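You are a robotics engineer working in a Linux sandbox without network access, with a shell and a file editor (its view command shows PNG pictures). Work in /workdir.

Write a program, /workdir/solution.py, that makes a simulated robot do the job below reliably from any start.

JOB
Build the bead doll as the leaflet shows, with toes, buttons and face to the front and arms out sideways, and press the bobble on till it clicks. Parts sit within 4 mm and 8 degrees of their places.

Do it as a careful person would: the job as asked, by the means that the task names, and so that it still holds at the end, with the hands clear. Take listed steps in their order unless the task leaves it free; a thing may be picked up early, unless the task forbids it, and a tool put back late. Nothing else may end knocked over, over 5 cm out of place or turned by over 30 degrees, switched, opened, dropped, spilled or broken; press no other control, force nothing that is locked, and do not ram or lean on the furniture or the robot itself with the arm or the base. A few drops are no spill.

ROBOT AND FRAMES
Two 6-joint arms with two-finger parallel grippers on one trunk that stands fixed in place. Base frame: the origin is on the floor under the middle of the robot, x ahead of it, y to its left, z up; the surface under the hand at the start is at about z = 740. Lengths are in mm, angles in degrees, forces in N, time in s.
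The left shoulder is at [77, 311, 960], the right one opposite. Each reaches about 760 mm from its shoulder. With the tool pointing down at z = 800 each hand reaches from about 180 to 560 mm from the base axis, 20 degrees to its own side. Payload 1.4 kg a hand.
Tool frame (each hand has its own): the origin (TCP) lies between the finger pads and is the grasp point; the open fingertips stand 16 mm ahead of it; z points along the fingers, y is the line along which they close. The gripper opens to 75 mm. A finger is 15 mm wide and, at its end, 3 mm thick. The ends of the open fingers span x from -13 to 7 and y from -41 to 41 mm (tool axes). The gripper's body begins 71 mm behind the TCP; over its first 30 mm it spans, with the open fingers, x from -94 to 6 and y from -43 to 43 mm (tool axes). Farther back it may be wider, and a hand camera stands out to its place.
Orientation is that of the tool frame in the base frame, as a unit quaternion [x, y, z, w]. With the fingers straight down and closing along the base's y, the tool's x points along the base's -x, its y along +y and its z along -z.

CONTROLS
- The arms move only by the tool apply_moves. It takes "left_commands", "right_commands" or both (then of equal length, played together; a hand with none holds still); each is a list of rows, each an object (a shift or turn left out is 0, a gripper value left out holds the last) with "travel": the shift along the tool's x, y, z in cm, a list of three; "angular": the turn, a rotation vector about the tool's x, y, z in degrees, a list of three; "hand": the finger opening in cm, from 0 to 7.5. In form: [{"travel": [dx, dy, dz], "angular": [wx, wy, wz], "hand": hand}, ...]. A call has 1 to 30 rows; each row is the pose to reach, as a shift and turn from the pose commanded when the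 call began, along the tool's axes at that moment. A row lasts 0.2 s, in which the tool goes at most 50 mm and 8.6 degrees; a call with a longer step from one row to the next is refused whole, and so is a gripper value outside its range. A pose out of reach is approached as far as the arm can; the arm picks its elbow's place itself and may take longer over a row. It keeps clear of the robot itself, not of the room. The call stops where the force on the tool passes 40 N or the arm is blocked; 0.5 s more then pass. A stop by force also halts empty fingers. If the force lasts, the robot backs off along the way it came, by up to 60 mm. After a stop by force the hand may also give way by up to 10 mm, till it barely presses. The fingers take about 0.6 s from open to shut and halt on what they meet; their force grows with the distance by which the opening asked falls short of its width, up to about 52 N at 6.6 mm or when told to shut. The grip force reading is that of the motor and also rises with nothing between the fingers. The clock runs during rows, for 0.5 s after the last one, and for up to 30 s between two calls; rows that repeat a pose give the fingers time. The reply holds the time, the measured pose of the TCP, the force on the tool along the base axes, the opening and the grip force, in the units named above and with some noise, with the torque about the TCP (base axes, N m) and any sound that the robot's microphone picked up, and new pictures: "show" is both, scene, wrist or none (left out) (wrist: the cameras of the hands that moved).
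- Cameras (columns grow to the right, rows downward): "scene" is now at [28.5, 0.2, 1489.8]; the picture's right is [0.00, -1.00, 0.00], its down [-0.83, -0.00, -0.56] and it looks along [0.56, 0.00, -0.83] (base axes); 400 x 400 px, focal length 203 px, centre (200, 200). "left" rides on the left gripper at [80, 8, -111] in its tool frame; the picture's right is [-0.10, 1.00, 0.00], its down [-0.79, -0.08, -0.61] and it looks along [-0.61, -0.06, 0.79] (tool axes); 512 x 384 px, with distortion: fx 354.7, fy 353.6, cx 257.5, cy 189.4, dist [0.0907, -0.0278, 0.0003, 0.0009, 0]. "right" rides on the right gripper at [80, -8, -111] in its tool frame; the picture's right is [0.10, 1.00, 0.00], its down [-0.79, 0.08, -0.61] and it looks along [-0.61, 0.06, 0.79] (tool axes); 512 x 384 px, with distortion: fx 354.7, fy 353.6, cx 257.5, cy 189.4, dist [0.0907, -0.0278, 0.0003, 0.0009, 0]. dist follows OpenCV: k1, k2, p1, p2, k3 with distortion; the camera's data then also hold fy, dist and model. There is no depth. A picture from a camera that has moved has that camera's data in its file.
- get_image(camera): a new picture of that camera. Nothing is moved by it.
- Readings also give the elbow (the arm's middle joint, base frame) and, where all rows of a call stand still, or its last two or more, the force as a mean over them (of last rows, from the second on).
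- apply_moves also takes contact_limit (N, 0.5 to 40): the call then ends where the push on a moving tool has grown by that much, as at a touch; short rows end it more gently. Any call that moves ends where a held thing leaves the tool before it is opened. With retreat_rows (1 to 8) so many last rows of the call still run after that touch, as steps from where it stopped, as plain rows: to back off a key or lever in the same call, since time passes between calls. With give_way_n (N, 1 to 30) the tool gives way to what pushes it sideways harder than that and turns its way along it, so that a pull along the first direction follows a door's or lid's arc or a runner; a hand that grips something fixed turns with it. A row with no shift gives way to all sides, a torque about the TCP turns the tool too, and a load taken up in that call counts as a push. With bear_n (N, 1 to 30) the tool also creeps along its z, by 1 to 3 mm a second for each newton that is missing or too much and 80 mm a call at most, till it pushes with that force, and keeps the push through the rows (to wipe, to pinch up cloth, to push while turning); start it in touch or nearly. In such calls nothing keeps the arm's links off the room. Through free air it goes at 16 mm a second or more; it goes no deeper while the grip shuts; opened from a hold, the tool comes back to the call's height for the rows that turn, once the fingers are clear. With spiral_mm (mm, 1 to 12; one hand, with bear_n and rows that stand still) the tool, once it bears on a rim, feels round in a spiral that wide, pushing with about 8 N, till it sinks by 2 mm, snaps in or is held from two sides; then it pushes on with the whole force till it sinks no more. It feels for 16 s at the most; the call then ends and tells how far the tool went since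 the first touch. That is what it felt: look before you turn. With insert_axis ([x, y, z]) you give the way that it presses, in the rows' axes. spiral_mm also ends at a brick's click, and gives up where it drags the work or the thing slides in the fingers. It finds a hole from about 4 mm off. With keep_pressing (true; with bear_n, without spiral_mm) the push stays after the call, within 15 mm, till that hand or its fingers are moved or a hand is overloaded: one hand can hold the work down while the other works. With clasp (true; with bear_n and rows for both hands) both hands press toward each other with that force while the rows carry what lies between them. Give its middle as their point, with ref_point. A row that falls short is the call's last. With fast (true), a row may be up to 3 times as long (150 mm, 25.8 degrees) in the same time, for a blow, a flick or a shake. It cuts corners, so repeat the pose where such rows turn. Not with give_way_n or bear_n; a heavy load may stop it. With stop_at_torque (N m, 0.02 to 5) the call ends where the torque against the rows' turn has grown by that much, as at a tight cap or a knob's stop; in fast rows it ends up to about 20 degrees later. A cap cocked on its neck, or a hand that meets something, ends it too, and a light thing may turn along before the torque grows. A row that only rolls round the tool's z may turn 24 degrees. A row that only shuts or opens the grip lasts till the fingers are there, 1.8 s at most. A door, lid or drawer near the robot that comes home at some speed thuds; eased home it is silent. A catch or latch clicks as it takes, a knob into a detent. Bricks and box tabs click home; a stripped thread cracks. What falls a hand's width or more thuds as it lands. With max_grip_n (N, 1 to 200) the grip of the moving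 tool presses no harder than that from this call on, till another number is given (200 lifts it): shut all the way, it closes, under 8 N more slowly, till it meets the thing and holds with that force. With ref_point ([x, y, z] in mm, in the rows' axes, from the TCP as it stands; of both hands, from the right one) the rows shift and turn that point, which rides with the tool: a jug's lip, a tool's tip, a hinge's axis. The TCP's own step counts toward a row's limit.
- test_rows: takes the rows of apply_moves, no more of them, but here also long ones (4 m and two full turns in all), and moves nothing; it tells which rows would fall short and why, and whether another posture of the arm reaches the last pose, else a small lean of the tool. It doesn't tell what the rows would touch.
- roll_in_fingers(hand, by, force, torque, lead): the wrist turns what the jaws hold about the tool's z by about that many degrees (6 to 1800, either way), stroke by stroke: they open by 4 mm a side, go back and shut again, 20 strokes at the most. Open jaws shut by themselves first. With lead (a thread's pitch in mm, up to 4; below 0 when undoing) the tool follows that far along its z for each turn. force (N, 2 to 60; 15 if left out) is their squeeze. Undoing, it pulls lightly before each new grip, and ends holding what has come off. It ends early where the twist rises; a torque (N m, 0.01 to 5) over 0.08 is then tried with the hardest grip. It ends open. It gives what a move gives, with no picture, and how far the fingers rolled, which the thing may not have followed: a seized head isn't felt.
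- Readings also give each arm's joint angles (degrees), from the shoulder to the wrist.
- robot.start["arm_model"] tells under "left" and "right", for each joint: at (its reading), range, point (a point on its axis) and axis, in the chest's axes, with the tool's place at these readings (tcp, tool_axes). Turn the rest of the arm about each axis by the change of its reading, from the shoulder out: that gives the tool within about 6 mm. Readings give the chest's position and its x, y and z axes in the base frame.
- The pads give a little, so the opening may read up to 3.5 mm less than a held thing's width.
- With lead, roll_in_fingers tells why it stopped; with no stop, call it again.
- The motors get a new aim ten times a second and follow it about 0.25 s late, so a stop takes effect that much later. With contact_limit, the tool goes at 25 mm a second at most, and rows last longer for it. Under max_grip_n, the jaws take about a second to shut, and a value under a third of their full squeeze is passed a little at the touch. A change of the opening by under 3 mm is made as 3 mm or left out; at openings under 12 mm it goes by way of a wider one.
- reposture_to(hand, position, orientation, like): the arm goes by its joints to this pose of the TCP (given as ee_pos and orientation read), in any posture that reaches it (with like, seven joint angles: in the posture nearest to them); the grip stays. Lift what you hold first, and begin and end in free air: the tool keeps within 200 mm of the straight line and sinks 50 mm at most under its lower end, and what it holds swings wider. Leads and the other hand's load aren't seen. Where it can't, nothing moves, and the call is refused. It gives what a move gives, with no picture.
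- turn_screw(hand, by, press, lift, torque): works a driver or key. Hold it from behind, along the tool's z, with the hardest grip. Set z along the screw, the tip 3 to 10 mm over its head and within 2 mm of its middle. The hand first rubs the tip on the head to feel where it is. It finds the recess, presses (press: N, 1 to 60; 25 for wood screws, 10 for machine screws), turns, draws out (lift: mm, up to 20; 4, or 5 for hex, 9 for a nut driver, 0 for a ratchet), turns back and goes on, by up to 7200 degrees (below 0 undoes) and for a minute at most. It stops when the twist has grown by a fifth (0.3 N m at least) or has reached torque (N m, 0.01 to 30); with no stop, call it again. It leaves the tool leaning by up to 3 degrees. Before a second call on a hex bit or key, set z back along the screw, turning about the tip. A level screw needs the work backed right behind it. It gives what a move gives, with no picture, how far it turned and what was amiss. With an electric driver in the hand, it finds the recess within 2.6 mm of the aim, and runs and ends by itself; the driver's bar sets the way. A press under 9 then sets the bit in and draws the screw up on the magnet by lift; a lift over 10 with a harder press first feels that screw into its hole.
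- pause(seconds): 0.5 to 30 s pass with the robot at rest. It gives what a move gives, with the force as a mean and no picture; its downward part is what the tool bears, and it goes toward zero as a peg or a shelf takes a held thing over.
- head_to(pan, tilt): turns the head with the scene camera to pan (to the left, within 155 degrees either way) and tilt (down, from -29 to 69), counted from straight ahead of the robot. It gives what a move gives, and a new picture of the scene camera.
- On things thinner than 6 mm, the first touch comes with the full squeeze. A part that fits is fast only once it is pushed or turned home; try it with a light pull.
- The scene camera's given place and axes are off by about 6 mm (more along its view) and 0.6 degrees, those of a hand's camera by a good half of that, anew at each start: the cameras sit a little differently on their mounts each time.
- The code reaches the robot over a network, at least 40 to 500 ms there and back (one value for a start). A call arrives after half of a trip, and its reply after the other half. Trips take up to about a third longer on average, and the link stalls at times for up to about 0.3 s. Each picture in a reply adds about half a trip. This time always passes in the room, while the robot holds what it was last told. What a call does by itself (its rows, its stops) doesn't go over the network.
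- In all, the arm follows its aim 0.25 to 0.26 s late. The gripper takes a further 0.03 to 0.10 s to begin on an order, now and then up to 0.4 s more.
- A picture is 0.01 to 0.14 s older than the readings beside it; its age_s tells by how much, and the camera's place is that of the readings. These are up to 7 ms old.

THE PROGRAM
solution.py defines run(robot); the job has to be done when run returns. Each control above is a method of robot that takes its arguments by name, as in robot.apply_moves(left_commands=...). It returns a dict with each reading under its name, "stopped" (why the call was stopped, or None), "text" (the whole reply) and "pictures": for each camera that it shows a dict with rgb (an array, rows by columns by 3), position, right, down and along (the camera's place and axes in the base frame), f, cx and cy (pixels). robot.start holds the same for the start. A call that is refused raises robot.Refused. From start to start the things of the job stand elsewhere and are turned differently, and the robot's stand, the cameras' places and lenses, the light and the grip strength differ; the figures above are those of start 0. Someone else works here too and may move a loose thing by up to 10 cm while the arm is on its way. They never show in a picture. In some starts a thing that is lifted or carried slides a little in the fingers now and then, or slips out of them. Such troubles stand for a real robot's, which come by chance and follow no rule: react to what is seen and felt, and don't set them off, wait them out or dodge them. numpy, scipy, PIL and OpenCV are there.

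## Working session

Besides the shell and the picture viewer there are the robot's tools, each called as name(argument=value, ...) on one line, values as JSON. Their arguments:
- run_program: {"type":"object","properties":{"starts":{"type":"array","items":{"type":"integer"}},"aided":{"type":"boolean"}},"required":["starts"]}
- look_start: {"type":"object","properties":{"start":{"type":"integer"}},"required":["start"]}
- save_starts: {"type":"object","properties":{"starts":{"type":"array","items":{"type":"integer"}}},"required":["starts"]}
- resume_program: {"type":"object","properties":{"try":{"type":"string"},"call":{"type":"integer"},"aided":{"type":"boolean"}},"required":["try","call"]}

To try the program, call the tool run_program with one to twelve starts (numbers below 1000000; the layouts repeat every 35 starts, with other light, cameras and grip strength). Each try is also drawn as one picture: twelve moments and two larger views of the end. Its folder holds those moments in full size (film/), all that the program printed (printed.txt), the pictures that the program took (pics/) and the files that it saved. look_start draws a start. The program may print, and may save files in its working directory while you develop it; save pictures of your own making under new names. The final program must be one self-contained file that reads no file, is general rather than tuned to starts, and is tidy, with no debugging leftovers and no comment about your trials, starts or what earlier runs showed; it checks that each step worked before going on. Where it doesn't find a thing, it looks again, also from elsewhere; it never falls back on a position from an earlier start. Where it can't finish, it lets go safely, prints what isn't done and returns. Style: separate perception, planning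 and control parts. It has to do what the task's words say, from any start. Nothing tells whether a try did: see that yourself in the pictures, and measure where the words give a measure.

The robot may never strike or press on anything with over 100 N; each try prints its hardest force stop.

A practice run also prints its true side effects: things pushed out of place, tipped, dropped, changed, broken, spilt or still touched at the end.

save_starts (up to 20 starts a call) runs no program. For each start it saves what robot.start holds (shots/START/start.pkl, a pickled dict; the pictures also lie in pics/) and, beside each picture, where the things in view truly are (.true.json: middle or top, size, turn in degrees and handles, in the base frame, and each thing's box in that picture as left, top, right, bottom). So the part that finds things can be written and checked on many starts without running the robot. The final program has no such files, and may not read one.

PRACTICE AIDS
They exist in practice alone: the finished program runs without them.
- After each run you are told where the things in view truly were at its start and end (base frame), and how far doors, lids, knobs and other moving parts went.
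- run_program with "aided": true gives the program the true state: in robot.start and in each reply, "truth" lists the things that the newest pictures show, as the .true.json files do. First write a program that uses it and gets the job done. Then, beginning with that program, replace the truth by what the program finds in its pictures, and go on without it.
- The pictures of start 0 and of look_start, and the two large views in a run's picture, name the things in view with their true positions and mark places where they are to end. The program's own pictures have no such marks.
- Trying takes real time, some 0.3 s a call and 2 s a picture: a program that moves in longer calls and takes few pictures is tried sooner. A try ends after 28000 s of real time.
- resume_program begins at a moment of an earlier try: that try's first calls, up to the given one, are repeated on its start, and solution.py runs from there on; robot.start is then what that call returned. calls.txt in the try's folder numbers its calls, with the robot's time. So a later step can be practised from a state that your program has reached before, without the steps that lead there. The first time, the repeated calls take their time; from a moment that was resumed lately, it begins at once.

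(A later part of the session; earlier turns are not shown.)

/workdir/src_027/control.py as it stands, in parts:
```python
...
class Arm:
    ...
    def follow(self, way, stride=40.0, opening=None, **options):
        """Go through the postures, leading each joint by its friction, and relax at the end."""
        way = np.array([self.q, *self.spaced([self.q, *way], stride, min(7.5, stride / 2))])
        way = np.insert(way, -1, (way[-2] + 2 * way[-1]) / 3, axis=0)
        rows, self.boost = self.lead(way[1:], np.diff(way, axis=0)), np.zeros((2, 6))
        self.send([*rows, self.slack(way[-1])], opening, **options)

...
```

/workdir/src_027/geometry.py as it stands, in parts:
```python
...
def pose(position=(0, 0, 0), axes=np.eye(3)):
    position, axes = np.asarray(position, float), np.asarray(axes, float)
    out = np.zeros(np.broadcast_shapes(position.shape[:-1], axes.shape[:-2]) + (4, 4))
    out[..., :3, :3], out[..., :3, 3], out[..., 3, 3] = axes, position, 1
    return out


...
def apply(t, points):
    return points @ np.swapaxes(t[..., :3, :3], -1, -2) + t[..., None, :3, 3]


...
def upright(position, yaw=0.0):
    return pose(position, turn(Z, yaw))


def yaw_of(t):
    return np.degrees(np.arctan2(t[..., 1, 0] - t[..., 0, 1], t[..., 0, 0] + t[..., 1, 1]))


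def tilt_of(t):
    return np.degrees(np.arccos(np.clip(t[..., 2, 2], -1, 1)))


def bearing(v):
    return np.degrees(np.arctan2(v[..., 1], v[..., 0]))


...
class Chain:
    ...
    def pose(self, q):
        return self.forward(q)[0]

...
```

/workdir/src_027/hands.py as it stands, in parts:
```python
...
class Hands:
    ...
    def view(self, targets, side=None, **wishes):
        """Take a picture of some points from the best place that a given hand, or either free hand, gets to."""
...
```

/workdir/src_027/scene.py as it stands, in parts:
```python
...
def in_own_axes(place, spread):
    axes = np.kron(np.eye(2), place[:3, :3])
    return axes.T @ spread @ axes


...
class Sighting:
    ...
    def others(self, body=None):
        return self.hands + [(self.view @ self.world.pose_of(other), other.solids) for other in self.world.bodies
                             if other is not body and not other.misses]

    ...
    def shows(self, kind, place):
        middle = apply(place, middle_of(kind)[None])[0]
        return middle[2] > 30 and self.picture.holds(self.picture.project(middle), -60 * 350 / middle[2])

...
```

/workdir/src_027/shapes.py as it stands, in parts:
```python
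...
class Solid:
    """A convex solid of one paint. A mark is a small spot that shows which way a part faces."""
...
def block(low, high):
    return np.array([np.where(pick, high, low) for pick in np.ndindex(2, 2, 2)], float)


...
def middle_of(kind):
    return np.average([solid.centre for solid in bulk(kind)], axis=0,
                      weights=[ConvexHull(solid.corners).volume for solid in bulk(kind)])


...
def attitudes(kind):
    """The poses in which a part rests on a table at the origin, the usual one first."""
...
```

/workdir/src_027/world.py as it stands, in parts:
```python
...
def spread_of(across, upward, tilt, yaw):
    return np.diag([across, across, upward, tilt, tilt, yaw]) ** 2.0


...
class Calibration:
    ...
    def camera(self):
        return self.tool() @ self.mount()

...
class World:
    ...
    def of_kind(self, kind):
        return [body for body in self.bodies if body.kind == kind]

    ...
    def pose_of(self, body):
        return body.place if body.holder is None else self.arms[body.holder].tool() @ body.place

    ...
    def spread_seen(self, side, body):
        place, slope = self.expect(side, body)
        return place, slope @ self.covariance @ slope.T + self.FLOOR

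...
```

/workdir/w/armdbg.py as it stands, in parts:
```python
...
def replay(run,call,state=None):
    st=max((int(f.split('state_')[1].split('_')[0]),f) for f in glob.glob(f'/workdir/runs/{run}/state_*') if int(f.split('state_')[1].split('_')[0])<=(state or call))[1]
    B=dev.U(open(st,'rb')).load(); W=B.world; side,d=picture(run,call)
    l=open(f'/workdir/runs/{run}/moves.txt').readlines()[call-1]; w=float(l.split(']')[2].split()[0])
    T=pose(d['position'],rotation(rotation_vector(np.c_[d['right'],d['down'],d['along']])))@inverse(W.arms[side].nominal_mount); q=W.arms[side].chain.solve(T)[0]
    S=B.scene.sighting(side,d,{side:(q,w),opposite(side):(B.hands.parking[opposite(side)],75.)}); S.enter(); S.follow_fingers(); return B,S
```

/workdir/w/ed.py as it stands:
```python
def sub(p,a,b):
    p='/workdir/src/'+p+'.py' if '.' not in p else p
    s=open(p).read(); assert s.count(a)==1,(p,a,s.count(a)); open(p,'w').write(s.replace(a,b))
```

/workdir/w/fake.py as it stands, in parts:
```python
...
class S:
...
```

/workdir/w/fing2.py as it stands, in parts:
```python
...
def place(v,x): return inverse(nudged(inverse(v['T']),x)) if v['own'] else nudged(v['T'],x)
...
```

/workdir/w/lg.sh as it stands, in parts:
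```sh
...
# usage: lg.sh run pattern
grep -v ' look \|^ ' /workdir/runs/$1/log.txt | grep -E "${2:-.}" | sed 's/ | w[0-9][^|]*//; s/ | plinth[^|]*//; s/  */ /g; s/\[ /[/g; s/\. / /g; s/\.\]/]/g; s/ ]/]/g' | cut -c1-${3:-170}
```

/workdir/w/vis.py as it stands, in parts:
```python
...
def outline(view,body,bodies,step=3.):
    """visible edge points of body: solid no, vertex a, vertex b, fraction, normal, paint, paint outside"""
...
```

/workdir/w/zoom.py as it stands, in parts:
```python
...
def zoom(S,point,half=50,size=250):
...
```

```bash
cd /workdir/w; cat > e1.py <<'EOF'
from ed import sub
sub('shapes','''YAWS = np.arange(0.0, 360.0, 4.0)
POST = 51.4
''','''# The radius up to which a part is round: only what lies beyond it tells how the part is turned.
CORES = {"arm": 10.0, "shoe": 10.6, "bodice": 16.0}
YAWS = np.arange(0.0, 360.0, 4.0)
POST = 51.4
STAND = Solid("black", block((-100, -450, 0), (162, 450, 856)))
''')
sub('vision','''    def weigh(self, slope, miss, weight):''','''    def beyond(self, radius):
        """The quality of the fit outside a radius round the shape's axis. It is 1 if little of that is in view."""
        outer = np.linalg.norm(self.outline.points[:, :2], axis=1) > radius
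        return self.agreement[outer].mean() if outer.sum() >= 15 else 1.0

    def weigh(self, slope, miss, weight):''')
sub('scene','''        return self.hands + [(self.view @ self.world.pose_of(other), other.solids) for other in self.world.bodies
                             if other is not body and not other.misses]''','''        parts = [other for other in self.world.bodies if other is not body and not other.misses]
        return [*self.hands, (self.view, [STAND]),
                *[(self.view @ self.world.pose_of(part), part.solids) for part in parts]]''')
EOF
python e1.py; for r in 3:747 16:570 16:749 25:712 28:1118 7:584 31:670; do n=${r%:*}; c=${r#*:}; echo "== $n $c"; ls ../runs/027_start$n | grep state | tr '\n' ' '; echo; awk -v c=$c '{n=substr($1,2)+0; if (n>=c-25 && n<=c+12) print}' ../runs/027_start$n/log.txt | sed 's/ | plinth[^|]*//; s/  */ /g' | cut -c1-190; done
```

```text
== 3 747
state_1053_head.pkl state_1149_wig.pkl state_1245_hat.pkl state_1296_bobble.pkl state_1364_None.pkl state_190_stocking.pkl state_303_skirt.pkl state_34_shoe.pkl state_372_flounce.pkl state_430_sash.pkl state_495_bodice.pkl state_629_arm.pkl state_740_arm.pkl state_748_arm.pkl state_754_arm.pkl state_762_arm.pkl state_768_arm.pkl state_777_arm.pkl state_783_arm.pkl state_791_arm.pkl state_797_arm.pkl state_805_arm.pkl state_811_arm.pkl state_819_arm.pkl state_825_arm.pkl state_833_arm.pkl state_839_arm.pkl state_848_arm.pkl state_854_arm.pkl state_870_arm.pkl state_876_arm.pkl state_958_ruff.pkl 
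[722] aligned arm est [518. 105.8 906.5] y81.7 t0.6 | true [520.8 104.6 907.4] y82 t1| w6.5 inhand [-25.5 -6.5 20.2]
[731] look right skir.90 wig.94 bodi.87 flou.79 sash.84 arm.74 arm.79 
[731] entered arm est [518. 105.7 895.8] y81.6 t0.3 | true [519.7 104.6 895.4] y81 t1 | w6.5 inhand [-25.5 -6.4 19.9] [-0.3 0.4 -9.4]
[734] look left skir.63 bodi.53 flou.86 sash.84 arm.49 arm.75 
[734] lowered arm est [518.4 106. 891.4] y81.6 t0.4 | true [519.7 104.6 891.4] y81 t1| w6.5 inhand [-25.3 -6.4 20. ]
[740] look left skir.61 bodi.68 flou.90 sash.86 arm.82 
[740] released arm est [518.4 107.2 890.7] y82.9 t1.9 | true [519.7 103.6 891.4] y81 t5
[740] ===== arm cpu 126 wall 1601 pics 168 mem 266
[740] plan arm est [615.9 -21.4 791.7] y106.3 t0.7 | true [617.1 -24.2 791.4] y104 t2 | right w19.2 h66p59>h92p82 cost 9.5 drop 0.0 to [395.2 76.1 904.6] taker w8.4 h-94p51
[744] look right skir.66 wig.81 bodi.63 flou.93 sash.70 
[747] look right skir.70 wig.96 bodi.73 plin.87 flou.93 sash.73 shoe.60 shoe.75 stoc.85 stoc.90 rest.67 arm.51 MISS arm
[747] trouble the arm is not as it was
[748] ===== arm cpu 128 wall 1621 pics 170 mem 266
[748] search {'arm': 1} [array([613.5, -13.4, 788. ])]
[751] look right skir.93 plin.54 flou.88 shoe.74 shoe.63 stoc.89 rest.63 MISS arm
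[754] look left rest.63 arm.54 
[754] ===== arm cpu 131 wall 1640 pics 172 mem 266
[754] plan arm est [615.9 -21.4 791.7] y106.4 t0.7 | true [617.1 -24.2 791.4] y104 t2 | right w19.2 h66p59>h94p49 cost 12.5 drop 0.0 to [368.2 -55.9 881.9] taker w8.4 h-98p79
[758] look right skir.60 wig.81 bodi.67 flou.92 sash.75 arm.55 
== 16 570
state_139_stocking.pkl state_273_skirt.pkl state_337_flounce.pkl state_34_shoe.pkl state_394_sash.pkl state_444_bodice.pkl state_555_arm.pkl state_678_arm.pkl state_714_arm.pkl state_745_arm.pkl state_765_arm.pkl state_769_arm.pkl state_773_arm.pkl state_777_arm.pkl state_783_arm.pkl state_822_arm.pkl state_826_arm.pkl state_830_arm.pkl state_833_arm.pkl state_839_arm.pkl state_870_arm.pkl state_876_arm.pkl state_950_ruff.pkl 
[549] look left hat.88 bodi.56 flou.91 sash.70 rest.86 arm.78 
[549] lowered bodice est [411.4 122.6 874.3] y-54.2 t0.2 | true [413. 126. 874.] y-54 t0| w31.3 inhand [18.6 -0.1 26.5]
[555] look left skir.50 hat.87 bodi.67 
[555] released bodice est [412.1 121.7 870.9] y-54.3 t0.4 | true [413. 126. 871.] y-54 t0
[555] ===== arm cpu 110 wall 1364 pics 127 mem 266
[555] ===== arm cpu 110 wall 1364 pics 127 mem 266
[555] ===== arm cpu 119 wall 1376 pics 127 mem 267
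[555] ===== arm cpu 119 wall 1376 pics 127 mem 267
[555] plan arm est [560.5 120.2 791.7] y-52.1 t1.0 | right w8.4 h78p55>h76p54 cost 6.2 drop 0.0 to [427.8 99.6 890.5]
[558] look right wig.91 plin.87 rest.74 arm.70 arm.67 
[561] look right skir.54 hat.73 wig.85 plin.80 flou.69 rest.71 arm.81 
[564] look right hat.73 wig.92 plin.73 rest.71 
[570] look right hat.93 wig.88 rest.70 
[570] before closing arm est [560.5 120.1 791.7] y-52.2 t1.0 | true [560.6 125.6 792.4] y-41 t2
[572] look right hat.93 wig.83 rest.61 arm.53 arm.51 
[572] closed arm est [560.7 119.5 791.6] y-51.6 t1.1 | true [561. 127. 792.4] y-45 t3 | w7.2 inhand [-25. 11.7 8.8]
[572] plan arm est [560.7 119.5 791.6] y-51.6 t1.1 | true [561. 127. 792.4] y-45 t3 | w7.2 inhand [-25. 11.7 8.8] | right w8.4 h78p55>h75p55 cost 2.2 drop 0.0 to [427.7 99.6 890.6]
== 16 749
state_139_stocking.pkl state_273_skirt.pkl state_337_flounce.pkl state_34_shoe.pkl state_394_sash.pkl state_444_bodice.pkl state_555_arm.pkl state_678_arm.pkl state_714_arm.pkl state_745_arm.pkl state_765_arm.pkl state_769_arm.pkl state_773_arm.pkl state_777_arm.pkl state_783_arm.pkl state_822_arm.pkl state_826_arm.pkl state_830_arm.pkl state_833_arm.pkl state_839_arm.pkl state_870_arm.pkl state_876_arm.pkl state_950_ruff.pkl 
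[733] look right skir.41 wig.82 bodi.51 flou.71 sash.78 arm.57 
[734] before closing arm est [425. 99.2 890.3] y-48.7 t2.4 | true [425.1 105.1 891.4] y-46 t4
[736] look right skir.46 wig.80 bodi.51 flou.68 sash.77 arm.59 
[736] closed arm est [425. 99. 890.3] y-46.1 t2.5 | true [426.1 105.1 891.4] y-46 t4 | w17.8 inhand [ 7.2 -0.1 13.5]
[736] plan arm est [425. 99. 890.3] y-46.1 t2.5 | true [426.1 105.1 891.4] y-46 t4 | w17.8 inhand [ 7.2 -0.1 13.5] | right w19.2 h111p61>h103p59 cost 2.5 drop 0.0 to [425.3 99.3 890.3]
[739] look right skir.43 wig.70 bodi.67 flou.77 sash.74 arm.67 
[739] lowered arm est [425.3 99.1 893. ] y-54.5 t0.1 | true [427.1 105. 893.4] y-55 t1| w17.8 inhand [ 7.3 -0.2 13.3]
[745] look right wig.71 bodi.77 arm.69 
[745] released arm est [425.5 99.2 890. ] y-54.8 t0.3 | true [426. 105.9 891.4] y-54 t4
[745] ===== arm cpu 167 wall 2013 pics 170 mem 267
[745] ===== arm cpu 167 wall 2013 pics 170 mem 267
[745] plan arm est [442. -26.9 748.7] y138.6 t83.9 | true [454.0, 3.0, 749.0] y140 t97 | left w8.4 h-137p13>h-144p-70 cost 5.5 drop 0.0 to [397. 145.2 890.3]
[749] look left plin.94 bobb.95 arm.41 
[752] look left arm.44 
[757] look left arm.41 
[761] look left arm.43 
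[761] before closing arm est [441.8 -27. 748.9] y138.9 t83.5 | true [454.0, 3.0, 749.0] y140 t97
== 25 712
state_1012_wig.pkl state_1077_hat.pkl state_1128_bobble.pkl state_1197_None.pkl state_197_stocking.pkl state_316_skirt.pkl state_34_shoe.pkl state_381_flounce.pkl state_435_sash.pkl state_503_bodice.pkl state_615_arm.pkl state_631_arm.pkl state_705_arm.pkl state_724_arm.pkl state_731_arm.pkl state_746_arm.pkl state_753_arm.pkl state_775_arm.pkl state_782_arm.pkl state_803_arm.pkl state_810_arm.pkl state_893_ruff.pkl state_943_head.pkl 
[697] look left skir.78 hat.87 bodi.74 plin.93 flou.92 sash.81 shoe.69 stoc.87 stoc.47 rest.60 arm.69 
[697] entered arm est [548.7 71.2 895.1] y-60.8 t0.9 | true [550.6 76.3 895.4] y-59 t2 | w6.8 inhand [-27.5 7.8 14.2] [-1. 1.2 -9.9]
[700] look right skir.77 wig.67 bodi.57 flou.87 sash.53 stoc.72 stoc.81 arm.52 
[700] lowered arm est [547.3 70. 893.8] y-60.4 t0.8 | true [548.6 74.3 894.4] y-59 t2| w6.8 inhand [-27.4 7.9 13.9]
[705] look right skir.66 wig.72 bodi.61 plin.94 flou.85 sash.43 shoe.79 ruff.66 stoc.77 stoc.76 arm.68 
[705] released arm est [547.2 69. 890.5] y-62.5 t0.9 | true [548.8 75.4 891.4] y-60 t3
[705] ===== arm cpu 142 wall 1539 pics 160 mem 264
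[705] plan arm est [700.5 69.9 791.7] y75.3 t0.9 | true [702.5 74.2 791.4] y66 t2 | left w8.4 h-55p55>h-12p54 cost 9.0 drop 0.0 to [518.5 114.7 891. ]
[709] look left rest.87 arm.52 
[712] look left rest.71 
[716] look left rest.67 
[720] look left rest.69 MISS arm
[720] trouble the arm is not as it was
[724] ===== arm cpu 144 wall 1568 pics 164 mem 264
[724] search {'arm': 1} [array([702.7, 77.8, 788. ])]
== 28 1118
state_1066_hat.pkl state_1116_bobble.pkl state_1182_None.pkl state_315_stocking.pkl state_34_shoe.pkl state_458_skirt.pkl state_512_flounce.pkl state_568_sash.pkl state_621_bodice.pkl state_684_arm.pkl state_774_arm.pkl state_829_ruff.pkl state_881_head.pkl state_958_wig.pkl 
[1094] look right skir.69 hat.71 wig.78 
[1095] look left hat.81 wig.62 rest.92 
[1097] aligned hat est [483.5 74.7 985.7] y50.4 t0.5 | true [484. 85. 985.] y-62 t1| w27.4 inhand [ 7.9 0. 19.6]
[1104] look left hat.80 wig.66 rest.93 
[1104] entered hat est [483.7 73.4 972.6] y50.7 t0.8 | true [484. 85. 972.] y-62 t1 | w27.4 inhand [ 8.1 0. 19.5] [-0.6 -0.3 -9.5]
[1108] look right hat.74 wig.77 head.62 arm.76 arm.70 
[1109] lowered hat est [484.3 74.6 957.4] y50.7 t0.2 | true [485. 85. 957.] y-63 t1| w27.4 inhand [ 7.9 0. 19.6]
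[1116] look right skir.78 hat.83 wig.87 
[1116] released hat est [484.5 74.8 954.9] y49.4 t0.1 | true [485. 85. 954.] y-62 t0
[1116] ===== bobble cpu 173 wall 2379 pics 232 mem 334
[1118] look right skir.79 wig.62 bodi.89 plin.76 flou.87 sash.81 shoe.76 shoe.74 ruff.62 stoc.85 stoc.80 head.47 rest.81 arm.74 arm.43 
[1118] checked shoe est [472.2 84.7 756.3] y-39.6 t1.1 | true [472. 94.4 756. ] y-39 t0
[1118] checked bodice est [484.3 74. 871. ] y-35.3 t0.6 | true [485. 85. 870.] y-35 t0
[1118] checked arm est [462.6 89.3 891. ] y142.4 t3.9 | true [464.6 98.7 891.4] y141 t5
[1118] checked shoe est [495.6 65.8 756.2] y-38.5 t0.9 | true [495.8 76.5 756. ] y-38 t0
[1118] checked arm est [506.2 58.3 890.8] y-38.2 t2.7 | true [505.8 70.2 891.4] y-15 t4
[1120] look right hat.86 wig.72 ruff.35 head.61 arm.75 arm.69 
[1120] checked wig est [483.6 74.1 920.9] y-40.2 t0.3 | true [485. 85. 920.] y-40 t0
[1120] checked hat est [484.3 74.9 954.8] y49.4 t0.3 | true [485. 85. 954.] y-62 t0
[1120] checked head est [483.7 74.1 915. ] y-39.7 t0.4 | true [484. 85. 914.] y-39 t0
[1120] plan bobble est [481.5 -70.1 740.1] y0.0 t0.0 | left w19.4 h-40p40>h-30p40 cost 2.4 drop 0.0 to [484. 74.6 971.5]
[1124] look left rest.71 
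[1127] look left bobb.89 rest.77 
== 7 584
state_1040_bobble.pkl state_1104_None.pkl state_155_stocking.pkl state_286_skirt.pkl state_347_flounce.pkl state_34_shoe.pkl state_455_sash.pkl state_505_bodice.pkl state_581_arm.pkl state_614_arm.pkl state_656_arm.pkl state_664_arm.pkl state_719_arm.pkl state_724_arm.pkl state_808_ruff.pkl state_863_head.pkl state_923_wig.pkl state_979_hat.pkl 
[560] look right skir.86 bodi.83 
[560] entered bodice est [466. 124.2 971.7] y-54.2 t0.9 | true [462. 124. 971.] y-54 t1 | w31.1 inhand [17.6 0.2 26.7] [ -0.2 -0.1 -10.4]
[573] look left hat.92 bodi.59 flou.90 sash.74 bobb.91 
[573] lowered bodice est [466.1 124.9 872.9] y-53.5 t0.6 | true [463. 125. 872.] y-54 t0| w31.1 inhand [18. 0.2 26.4]
[581] look left skir.66 bodi.72 bobb.95 
[581] released bodice est [466.9 123.9 871.2] y-53.6 t0.7 | true [463. 125. 871.] y-54 t0
[581] ===== arm cpu 111 wall 1254 pics 133 mem 303
[581] ===== arm cpu 111 wall 1254 pics 133 mem 303
[581] ===== arm cpu 125 wall 1269 pics 133 mem 303
[581] plan arm est [ 361.9 -117.2 747.9] y-64.5 t82.2 | true [369.0, -123.0, 748.0] y-94 t95 | right w8.4 h-25p9>h13p8 cost 14.7 drop 0.0 to [ 286.6 -20.6 1027.2] taker w19.2 h-153p12
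[584] look right hat.89 plin.67 bobb.95 arm.37 
[587] look right hat.90 arm.41 
[591] look right hat.90 arm.40 
== 31 670
state_1079_arm.pkl state_1246_arm.pkl state_1390_arm.pkl state_1528_arm.pkl state_1662_arm.pkl state_1693_arm.pkl state_1699_arm.pkl state_1705_arm.pkl state_1849_arm.pkl state_1851_arm.pkl state_186_stocking.pkl state_1954_arm.pkl state_1956_arm.pkl state_2071_arm.pkl state_2073_arm.pkl state_2228_arm.pkl state_2431_ruff.pkl state_295_skirt.pkl state_34_shoe.pkl state_355_flounce.pkl state_412_sash.pkl state_462_bodice.pkl state_575_arm.pkl state_656_arm.pkl state_721_bodice.pkl state_803_arm.pkl state_810_arm.pkl state_817_arm.pkl state_833_arm.pkl state_837_arm.pkl state_844_arm.pkl state_848_arm.pkl state_972_arm.pkl state_975_arm.pkl 
[646] look left skir.66 hat.80 bodi.74 flou.90 sash.72 arm.75 arm.36 
[646] entered arm est [473.1 56.2 895.8] y-55.9 t0.3 | true [474.1 55. 895.4] y-55 t1 | w6.4 inhand [-22.7 9. 24.9] [-0.6 0.3 -9.2]
[649] look right skir.77 bodi.59 flou.90 sash.76 arm.75 
[650] lowered arm est [472.9 55. 891.1] y-55.7 t0.4 | true [474.1 54. 891.4] y-55 t1| w6.4 inhand [-22.6 9.1 24.7]
[656] look right skir.77 bodi.68 flou.89 sash.90 arm.87 
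[656] released arm est [472.6 55.2 890.4] y-55.1 t1.1 | true [474.1 54. 890.4] y-55 t2
[656] ===== arm cpu 129 wall 1354 pics 156 mem 268
[656] ===== arm cpu 129 wall 1354 pics 156 mem 268
[656] plan arm est [554.4 -22. 749. ] y-54.8 t90.9 | true [570.0, -22.0, 748.0] y-51 t95 | left w8.4 h26p41>h-135p-52 cost 5.5 drop 0.0 to [440.3 98.6 890.7]
[661] look left 
[664] look left hat.66 arm.50 
[670] look left hat.73 arm.52 
[674] look left hat.71 arm.52 
[677] before closing arm est [554.4 -21.9 749. ] y-54.6 t90.9 | true [570.0, -22.0, 748.0] y-51 t95
[679] look left hat.68 arm.55 
[679] closed arm est [554.8 -23.8 749.6] y-53.4 t92.1 | true [572.0, -26.0, 749.0] y-53 t97 | w6.4 inhand [16. 13.4 -4.5]
[679] plan arm est [554.8 -23.8 749.6] y-53.4 t92.1 | true [572.0, -26.0, 749.0] y-53 t97 | w6.4 inhand [16. 13.4 -4.5] | left w8.4 h26p41>h-133p-54 cost 4.0 drop 0.0 to [440.3 98.6 890.7]
```

```bash
cd /workdir/w; cat > sw.py <<'EOF'
from armdbg import *
from zoom import zoom
ims=[]
for a in sys.argv[1:]:
    n,c,*st=map(int,a.split(':')); B,S=replay(f'027_start{n}',c,*st); W=B.world
    for b in sorted(W.bodies,key=lambda b:list(KINDS).index(b.kind)):
        if b.kind!='arm': S.follow(b)
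    for b in W.of_kind('arm'):
        pl,sp=W.spread_seen(S.side,b)
        if not S.shows('arm',pl): continue
        out=[]; t0=time.time()
        for ang in (-50,-36,-24,-12,0,12,24,36,50):
            T=upright((0,0,0),ang); A=np.kron(np.eye(2),T[:3,:3])
            f=Fit(S.picture,pl@T,A.T@sp@A+spread_of(0.5,0.3,1.5,4),b.solids,S.others(b))
            if f.count:
                o=(np.linalg.norm(f.outline.points[:,:2],axis=1)>10)
                out.append(f"{yaw_of(S.camera@f.place):.0f}:{f.quality:.2f}/{f.beyond(10):.2f}({o.sum()})".replace('0.','.'))
        print(a,'fallen' if b.fallen else '',f'd{pl[2,3]:.0f} y{yaw_of(b.place):.0f} t{(time.time()-t0)/9:.3f}',*out)
        z=zoom(S,apply(b.place,middle_of('arm')[None])[0],55,330)
        if z is not None: cv2.putText(z,a,(3,14),0,.5,(255,255,0)); ims.append(z[...,::-1])
while len(ims)%4: ims.append(ims[0]*0)
cv2.imwrite('a.png',np.vstack([np.hstack(ims[i:i+4]) for i in range(0,len(ims),4)]))
EOF
export OMP_NUM_THREADS=1 OPENBLAS_NUM_THREADS=1; python sw.py 3:747 16:558 16:561 16:570 25:709 25:712 28:1118 28:1120
```

```text
3:747  d154 y106 t0.015 58:.57/.04(26) 71:.71/.45(26) 74:.73/.51(27) 91:.64/.30(31) 103:.72/.61(58) 120:.45/.16(66) 129:.46/.16(67) 143:.48/.20(65) 156:.45/.15(65)
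3:747  d247 y83 t0.008 33:.09/.00(39) 47:.10/.00(34) 59:.16/.00(19) 71:.18/.00(16) 83:.45/1.00(10)
16:558  d248 y128 t0.013 78:.60/.07(18) 93:.86/1.00(1) 100:.79/.62(17) 123:.73/.57(27) 127:.74/.60(34) 139:.40/.04(46) 154:.40/.10(51) 165:.46/.18(51) 178:.45/.20(54)
16:558  d212 y-52 t0.014 -96:.49/.40(44) -84:.39/.18(43) -75:.36/.09(43) -55:.67/.62(42) -52:.65/.62(41) -48:.68/.64(41) -29:.38/.07(39) -17:.34/.04(42) -2:.33/.04(40)
16:561  d235 y128 t0.014 78:.25/.08(16) 98:.56/1.00(7) 124:.72/.73(33) 127:.74/.74(36) 131:.76/.77(41) 152:.12/.05(47) 165:.15/.07(51) 178:.14/.07(51)
16:561  d198 y-52 t0.016 -98:.27/.18(46) -90:.21/.09(46) -77:.24/.16(60) -55:.83/.86(68) -53:.83/.88(66) -50:.85/.90(65) -29:.28/.17(41) -16:.27/.11(40) -2:.29/.16(39)
16:570  d202 y128 t0.014 74:.33/.15(24) 92:.70/1.00(0) 100:.64/1.00(11) 116:.27/.09(26) 127:.81/.85(31) 130:.65/.66(39) 152:.17/.06(55) 164:.18/.10(61) 180:.16/.08(59)
16:570  d165 y-52 t0.016 -102:.16/.02(43) -92:.20/.12(60) -76:.16/.07(59) -64:.14/.07(81) -48:.21/.15(78) -39:.32/.27(77) -32:.32/.27(75) -19:.30/.24(54) -1:.16/.05(49)
25:709  d130 y-62 t0.001
25:709  d206 y75 t0.013 25:.50/.13(24) 39:.54/.12(22) 61:.84/.90(17) 65:.82/.90(18) 67:.83/.87(17) 85:.56/.21(18) 102:.52/.14(19) 109:.56/.26(20) 120:.51/.26(21)
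25:712  d112 y-62 t0.001
25:712  d188 y75 t0.015 21:.60/.69(57) 45:.73/.79(59) 58:.78/.83(60) 65:.81/.83(64) 70:.82/.85(66) 90:.25/.19(75) 96:.24/.18(71) 112:.16/.07(62) 122:.45/.45(65)
28:1118  d254 y142 t0.016 92:.40/.08(36) 115:.69/.58(40) 120:.69/.61(41) 132:.67/.60(43) 145:.76/.73(43) 150:.73/.71(44) 158:.66/.58(46) 167:.59/.50(46) -168:.34/.13(50)
28:1118  d259 y-38 t0.016 -87:.50/.38(46) -81:.53/.41(46) -61:.45/.27(45) -50:.49/.28(44) -40:.47/.24(42) -19:.70/.61(41) -16:.72/.63(40) -10:.66/.53(41) 16:.59/.34(28)
28:1120  d178 y142 t0.013 92:.65/1.00(7) 107:.67/1.00(7) 117:.67/1.00(7) 129:.69/1.00(6) 142:.76/1.00(5) 152:.75/1.00(4) 166:.74/1.00(2) 177:.79/1.00(0) -169:.81/1.00(0)
28:1120  d183 y-38 t0.012 -88:.73/1.00(0) -74:.69/1.00(0) -62:.66/1.00(1) -49:.68/1.00(3) -37:.69/1.00(4) -25:.69/1.00(5) -14:.61/1.00(5) -2:.58/1.00(6) 12:.72/1.00(0)
```

View /workdir/w/a.png

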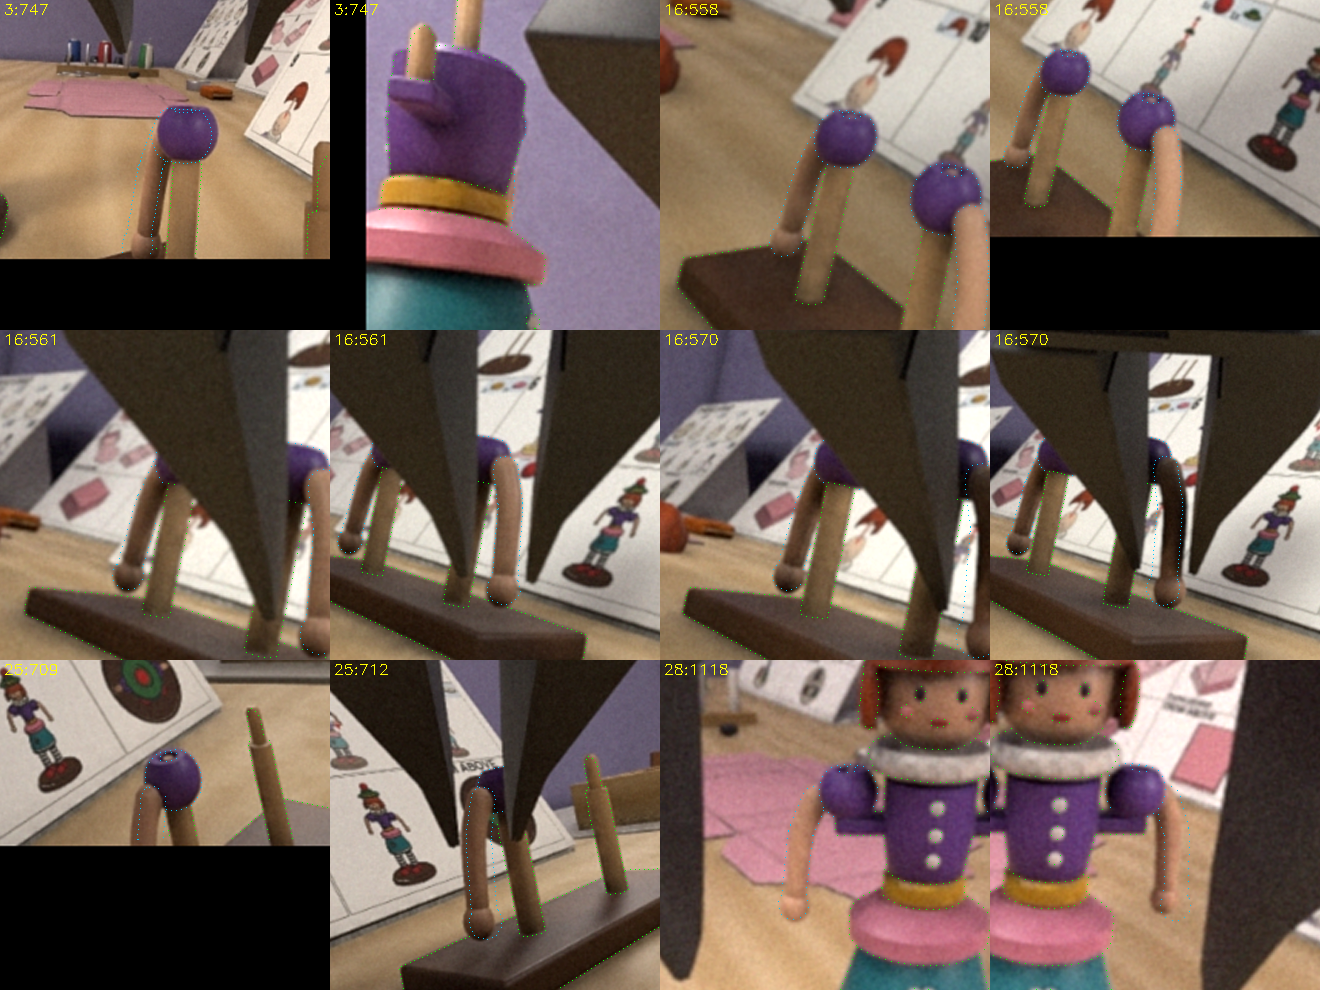

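```bash
cd /workdir/w; cat > sw2.py <<'EOF'
from armdbg import *
from zoom import zoom
ims=[]
print([ (round(float(tilt_of(a))),a[2].round(2)) for a in attitudes('arm')])
for a in sys.argv[1:]:
    n,c,*st=map(int,a.split(':')); B,S=replay(f'027_start{n}',c,*st); W=B.world
    for b in sorted(W.bodies,key=lambda b:list(KINDS).index(b.kind)):
        if not b.fallen: S.follow(b)
    for b in W.of_kind('arm'):
        pl,sp=W.spread_seen(S.side,b)
        if not S.shows('arm',pl) or not b.fallen: continue
        c0=apply(b.place,np.array([[0,0,7.4]]))[0]; h=bearing(apply(b.place,np.array([[20,0,-32]]))[0]-c0)
        print(a,b.place[2].round(2),h); best=(0,)
        for at in attitudes('arm')[1:]:
          out=[]
          for ang in (-36,-24,-12,0,12,24,36):
            c1=apply(at,np.array([[0,0,7.4]]))[0]; h1=bearing(apply(at,np.array([[20,0,-32]]))[0]-c1)
            T=upright([*c0[:2],TABLE],h+ang-h1)@pose(-c1*[1,1,0])@at
            f=Fit(S.picture,S.view@T,in_own_axes(T,spread_of(2,1,2,6)),b.solids,S.others(b))
            if f.count:
                P=S.camera@f.place; o=(np.linalg.norm(f.outline.points[:,:2],axis=1)>10)
                out.append(f"{bearing(P[:3,:3]@[20,0,-39.4]):.0f}:{f.quality:.2f}/{f.beyond(10):.2f}({o.sum()})".replace('0.','.'))
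                if f.quality>best[0]: best=(f.quality,P)
          print('   ',*out)
        for P in (b.place,best[-1]):
            b.place=P
            z=zoom(S,apply(b.place,middle_of('arm')[None])[0],45,330)
            if z is not None: cv2.putText(z,a,(3,14),0,.5,(255,255,0)); ims.append(z[...,::-1])
while len(ims)%4: ims.append(ims[0]*0)
cv2.imwrite('a.png',np.vstack([np.hstack(ims[i:i+4]) for i in range(0,len(ims),4)]))
EOF
export OMP_NUM_THREADS=1 OPENBLAS_NUM_THREADS=1; python sw2.py 16:749 16:757 7:584 7:591 31:664 31:674
```

```text
[(0, array([ 0. ,  0. ,  1. , 51.4])), (96, array([-0.4, -0.9, -0.1, 10.3])), (96, array([-0.4,  0.9, -0.1, 10.3])), (62, array([0.7, 0.5, 0.5, 6.1])), (62, array([ 0.7, -0.5,  0.5,  6.1]))]
16:749 [ -0.1   1.    0.1 748.7] -153.84750837255237
    170:.25/.07(51) -177:.25/.05(50) -164:.26/.04(48) -153:.27/.03(48) -142:.31/.02(48) -130:.35/.03(48) -119:.34/.02(48)
    171:.34/.08(53) -176:.36/.07(51) -163:.35/.05(51) -155:.37/.03(50) -141:.38/.02(49) -128:.38/.03(49) -117:.39/.03(48)
    171:.33/.06(48) -176:.36/.06(46) -164:.35/.04(46) -152:.38/.02(42) -141:.38/.02(43) -129:.36/.04(43) -117:.36/.02(44)
    171:.34/.06(48) -177:.35/.07(46) -165:.35/.04(44) -155:.35/.03(45) -141:.34/.03(44) -129:.35/.02(44) -117:.36/.02(43)
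16:757 [ -0.1   1.    0.1 748.7] -153.84879356811635
    170:.27/.04(62) -177:.30/.02(48) -168:.31/.04(51) -152:.36/.03(54) -143:.39/.05(49) -130:.42/.04(42) -121:.36/.03(54)
    172:.36/.06(64) -177:.36/.05(61) -167:.36/.04(60) -155:.39/.02(61) -139:.41/.01(47) -128:.39/.04(48) -120:.40/.03(47)
    172:.35/.06(58) -176:.36/.03(43) -166:.35/.05(51) -152:.35/.03(50) -140:.40/.02(38) -129:.40/.03(40) -119:.40/.04(43)
    171:.34/.05(61) -179:.36/.04(52) -168:.38/.09(54) -155:.37/.02(50) -143:.36/.02(43) -130:.45/.12(35) -119:.38/.02(46)
7:584 [  0.7   0.7   0.1 747.9] -37.26490192970308
    -72:.26/.05(50) -63:.24/.08(49) -48:.23/.06(49) -37:.33/.17(47) -24:.36/.14(46) -13:.33/.06(48) -0:.37/.04(47)
    -69:.36/.12(51) -58:.37/.11(52) -46:.43/.18(51) -34:.64/.47(49) -30:.68/.54(48) -13:.41/.14(49) -4:.35/.08(48)
    -73:.29/.07(51) -60:.32/.10(49) -47:.34/.15(48) -36:.39/.21(45) -23:.50/.41(44) -13:.33/.11(44) -1:.30/.05(43)
    -73:.28/.06(51) -61:.30/.07(46) -48:.34/.10(45) -36:.38/.15(44) -24:.39/.15(44) -14:.32/.07(44) -0:.29/.02(43)
7:591 [  0.7   0.7   0.1 747.9] -37.26570687029874
    -74:.32/.06(76) -63:.29/.08(71) -50:.29/.12(63) -38:.34/.14(62) -24:.38/.13(59) -13:.36/.03(59) -0:.40/.02(58)
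    -71:.27/.05(77) -59:.35/.08(71) -48:.43/.14(67) -35:.57/.37(68) -25:.52/.27(62) -13:.43/.07(60) -2:.43/.06(56)
    -74:.32/.05(76) -61:.34/.04(68) -49:.38/.10(59) -37:.46/.23(59) -25:.47/.25(54) -13:.37/.04(52) -3:.40/.04(48)
    -71:.30/.06(75) -58:.36/.07(68) -48:.38/.08(61) -38:.39/.08(62) -24:.41/.12(57) -15:.38/.03(55) -2:.39/.02(53)
31:664 [  0.   1.  -0. 749.] 8.145185755818089
    -26:.32/.03(55) -11:.43/.04(43) -2:.49/.05(37) 11:.59/.31(30) 20:.48/.11(46) 33:.47/.07(47) 42:.45/.04(50)
    -30:.38/.02(71) -15:.43/.06(59) -3:.45/.10(56) 11:.74/.69(46) 19:.53/.17(43) 28:.49/.11(44) 43:.52/.05(32)
    -30:.37/.04(62) -16:.42/.05(51) -5:.46/.08(41) 11:.58/.42(30) 20:.50/.11(34) 32:.49/.14(42) 44:.47/.13(49)
    -26:.39/.08(70) -15:.41/.07(61) -4:.47/.10(52) 11:.49/.18(44) 20:.50/.12(37) 32:.48/.05(33) 44:.49/.05(32)
31:674 [  0.   1.  -0. 749.] 8.144057448111303
    -23:.35/.08(51) -12:.43/.09(37) -2:.47/.15(32) 10:.61/.59(17) 18:.50/.06(18) 34:.46/.03(29) 45:.43/.03(39)
    -28:.33/.04(67) -16:.40/.04(50) -3:.43/.11(49) 11:.70/.64(35) 17:.53/.13(34) 32:.54/1.00(13) 42:.51/.04(17)
    -28:.37/.17(66) -16:.44/.21(50) -8:.43/.11(42) 7:.44/.06(33) 18:.49/.22(29) 31:.51/.19(22) 43:.47/.09(28)
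    -25:.35/.07(72) -14:.41/.13(59) -4:.43/.15(53) 11:.49/.27(37) 19:.50/.03(22) 33:.49/.02(17) 44:.46/.11(32)
```

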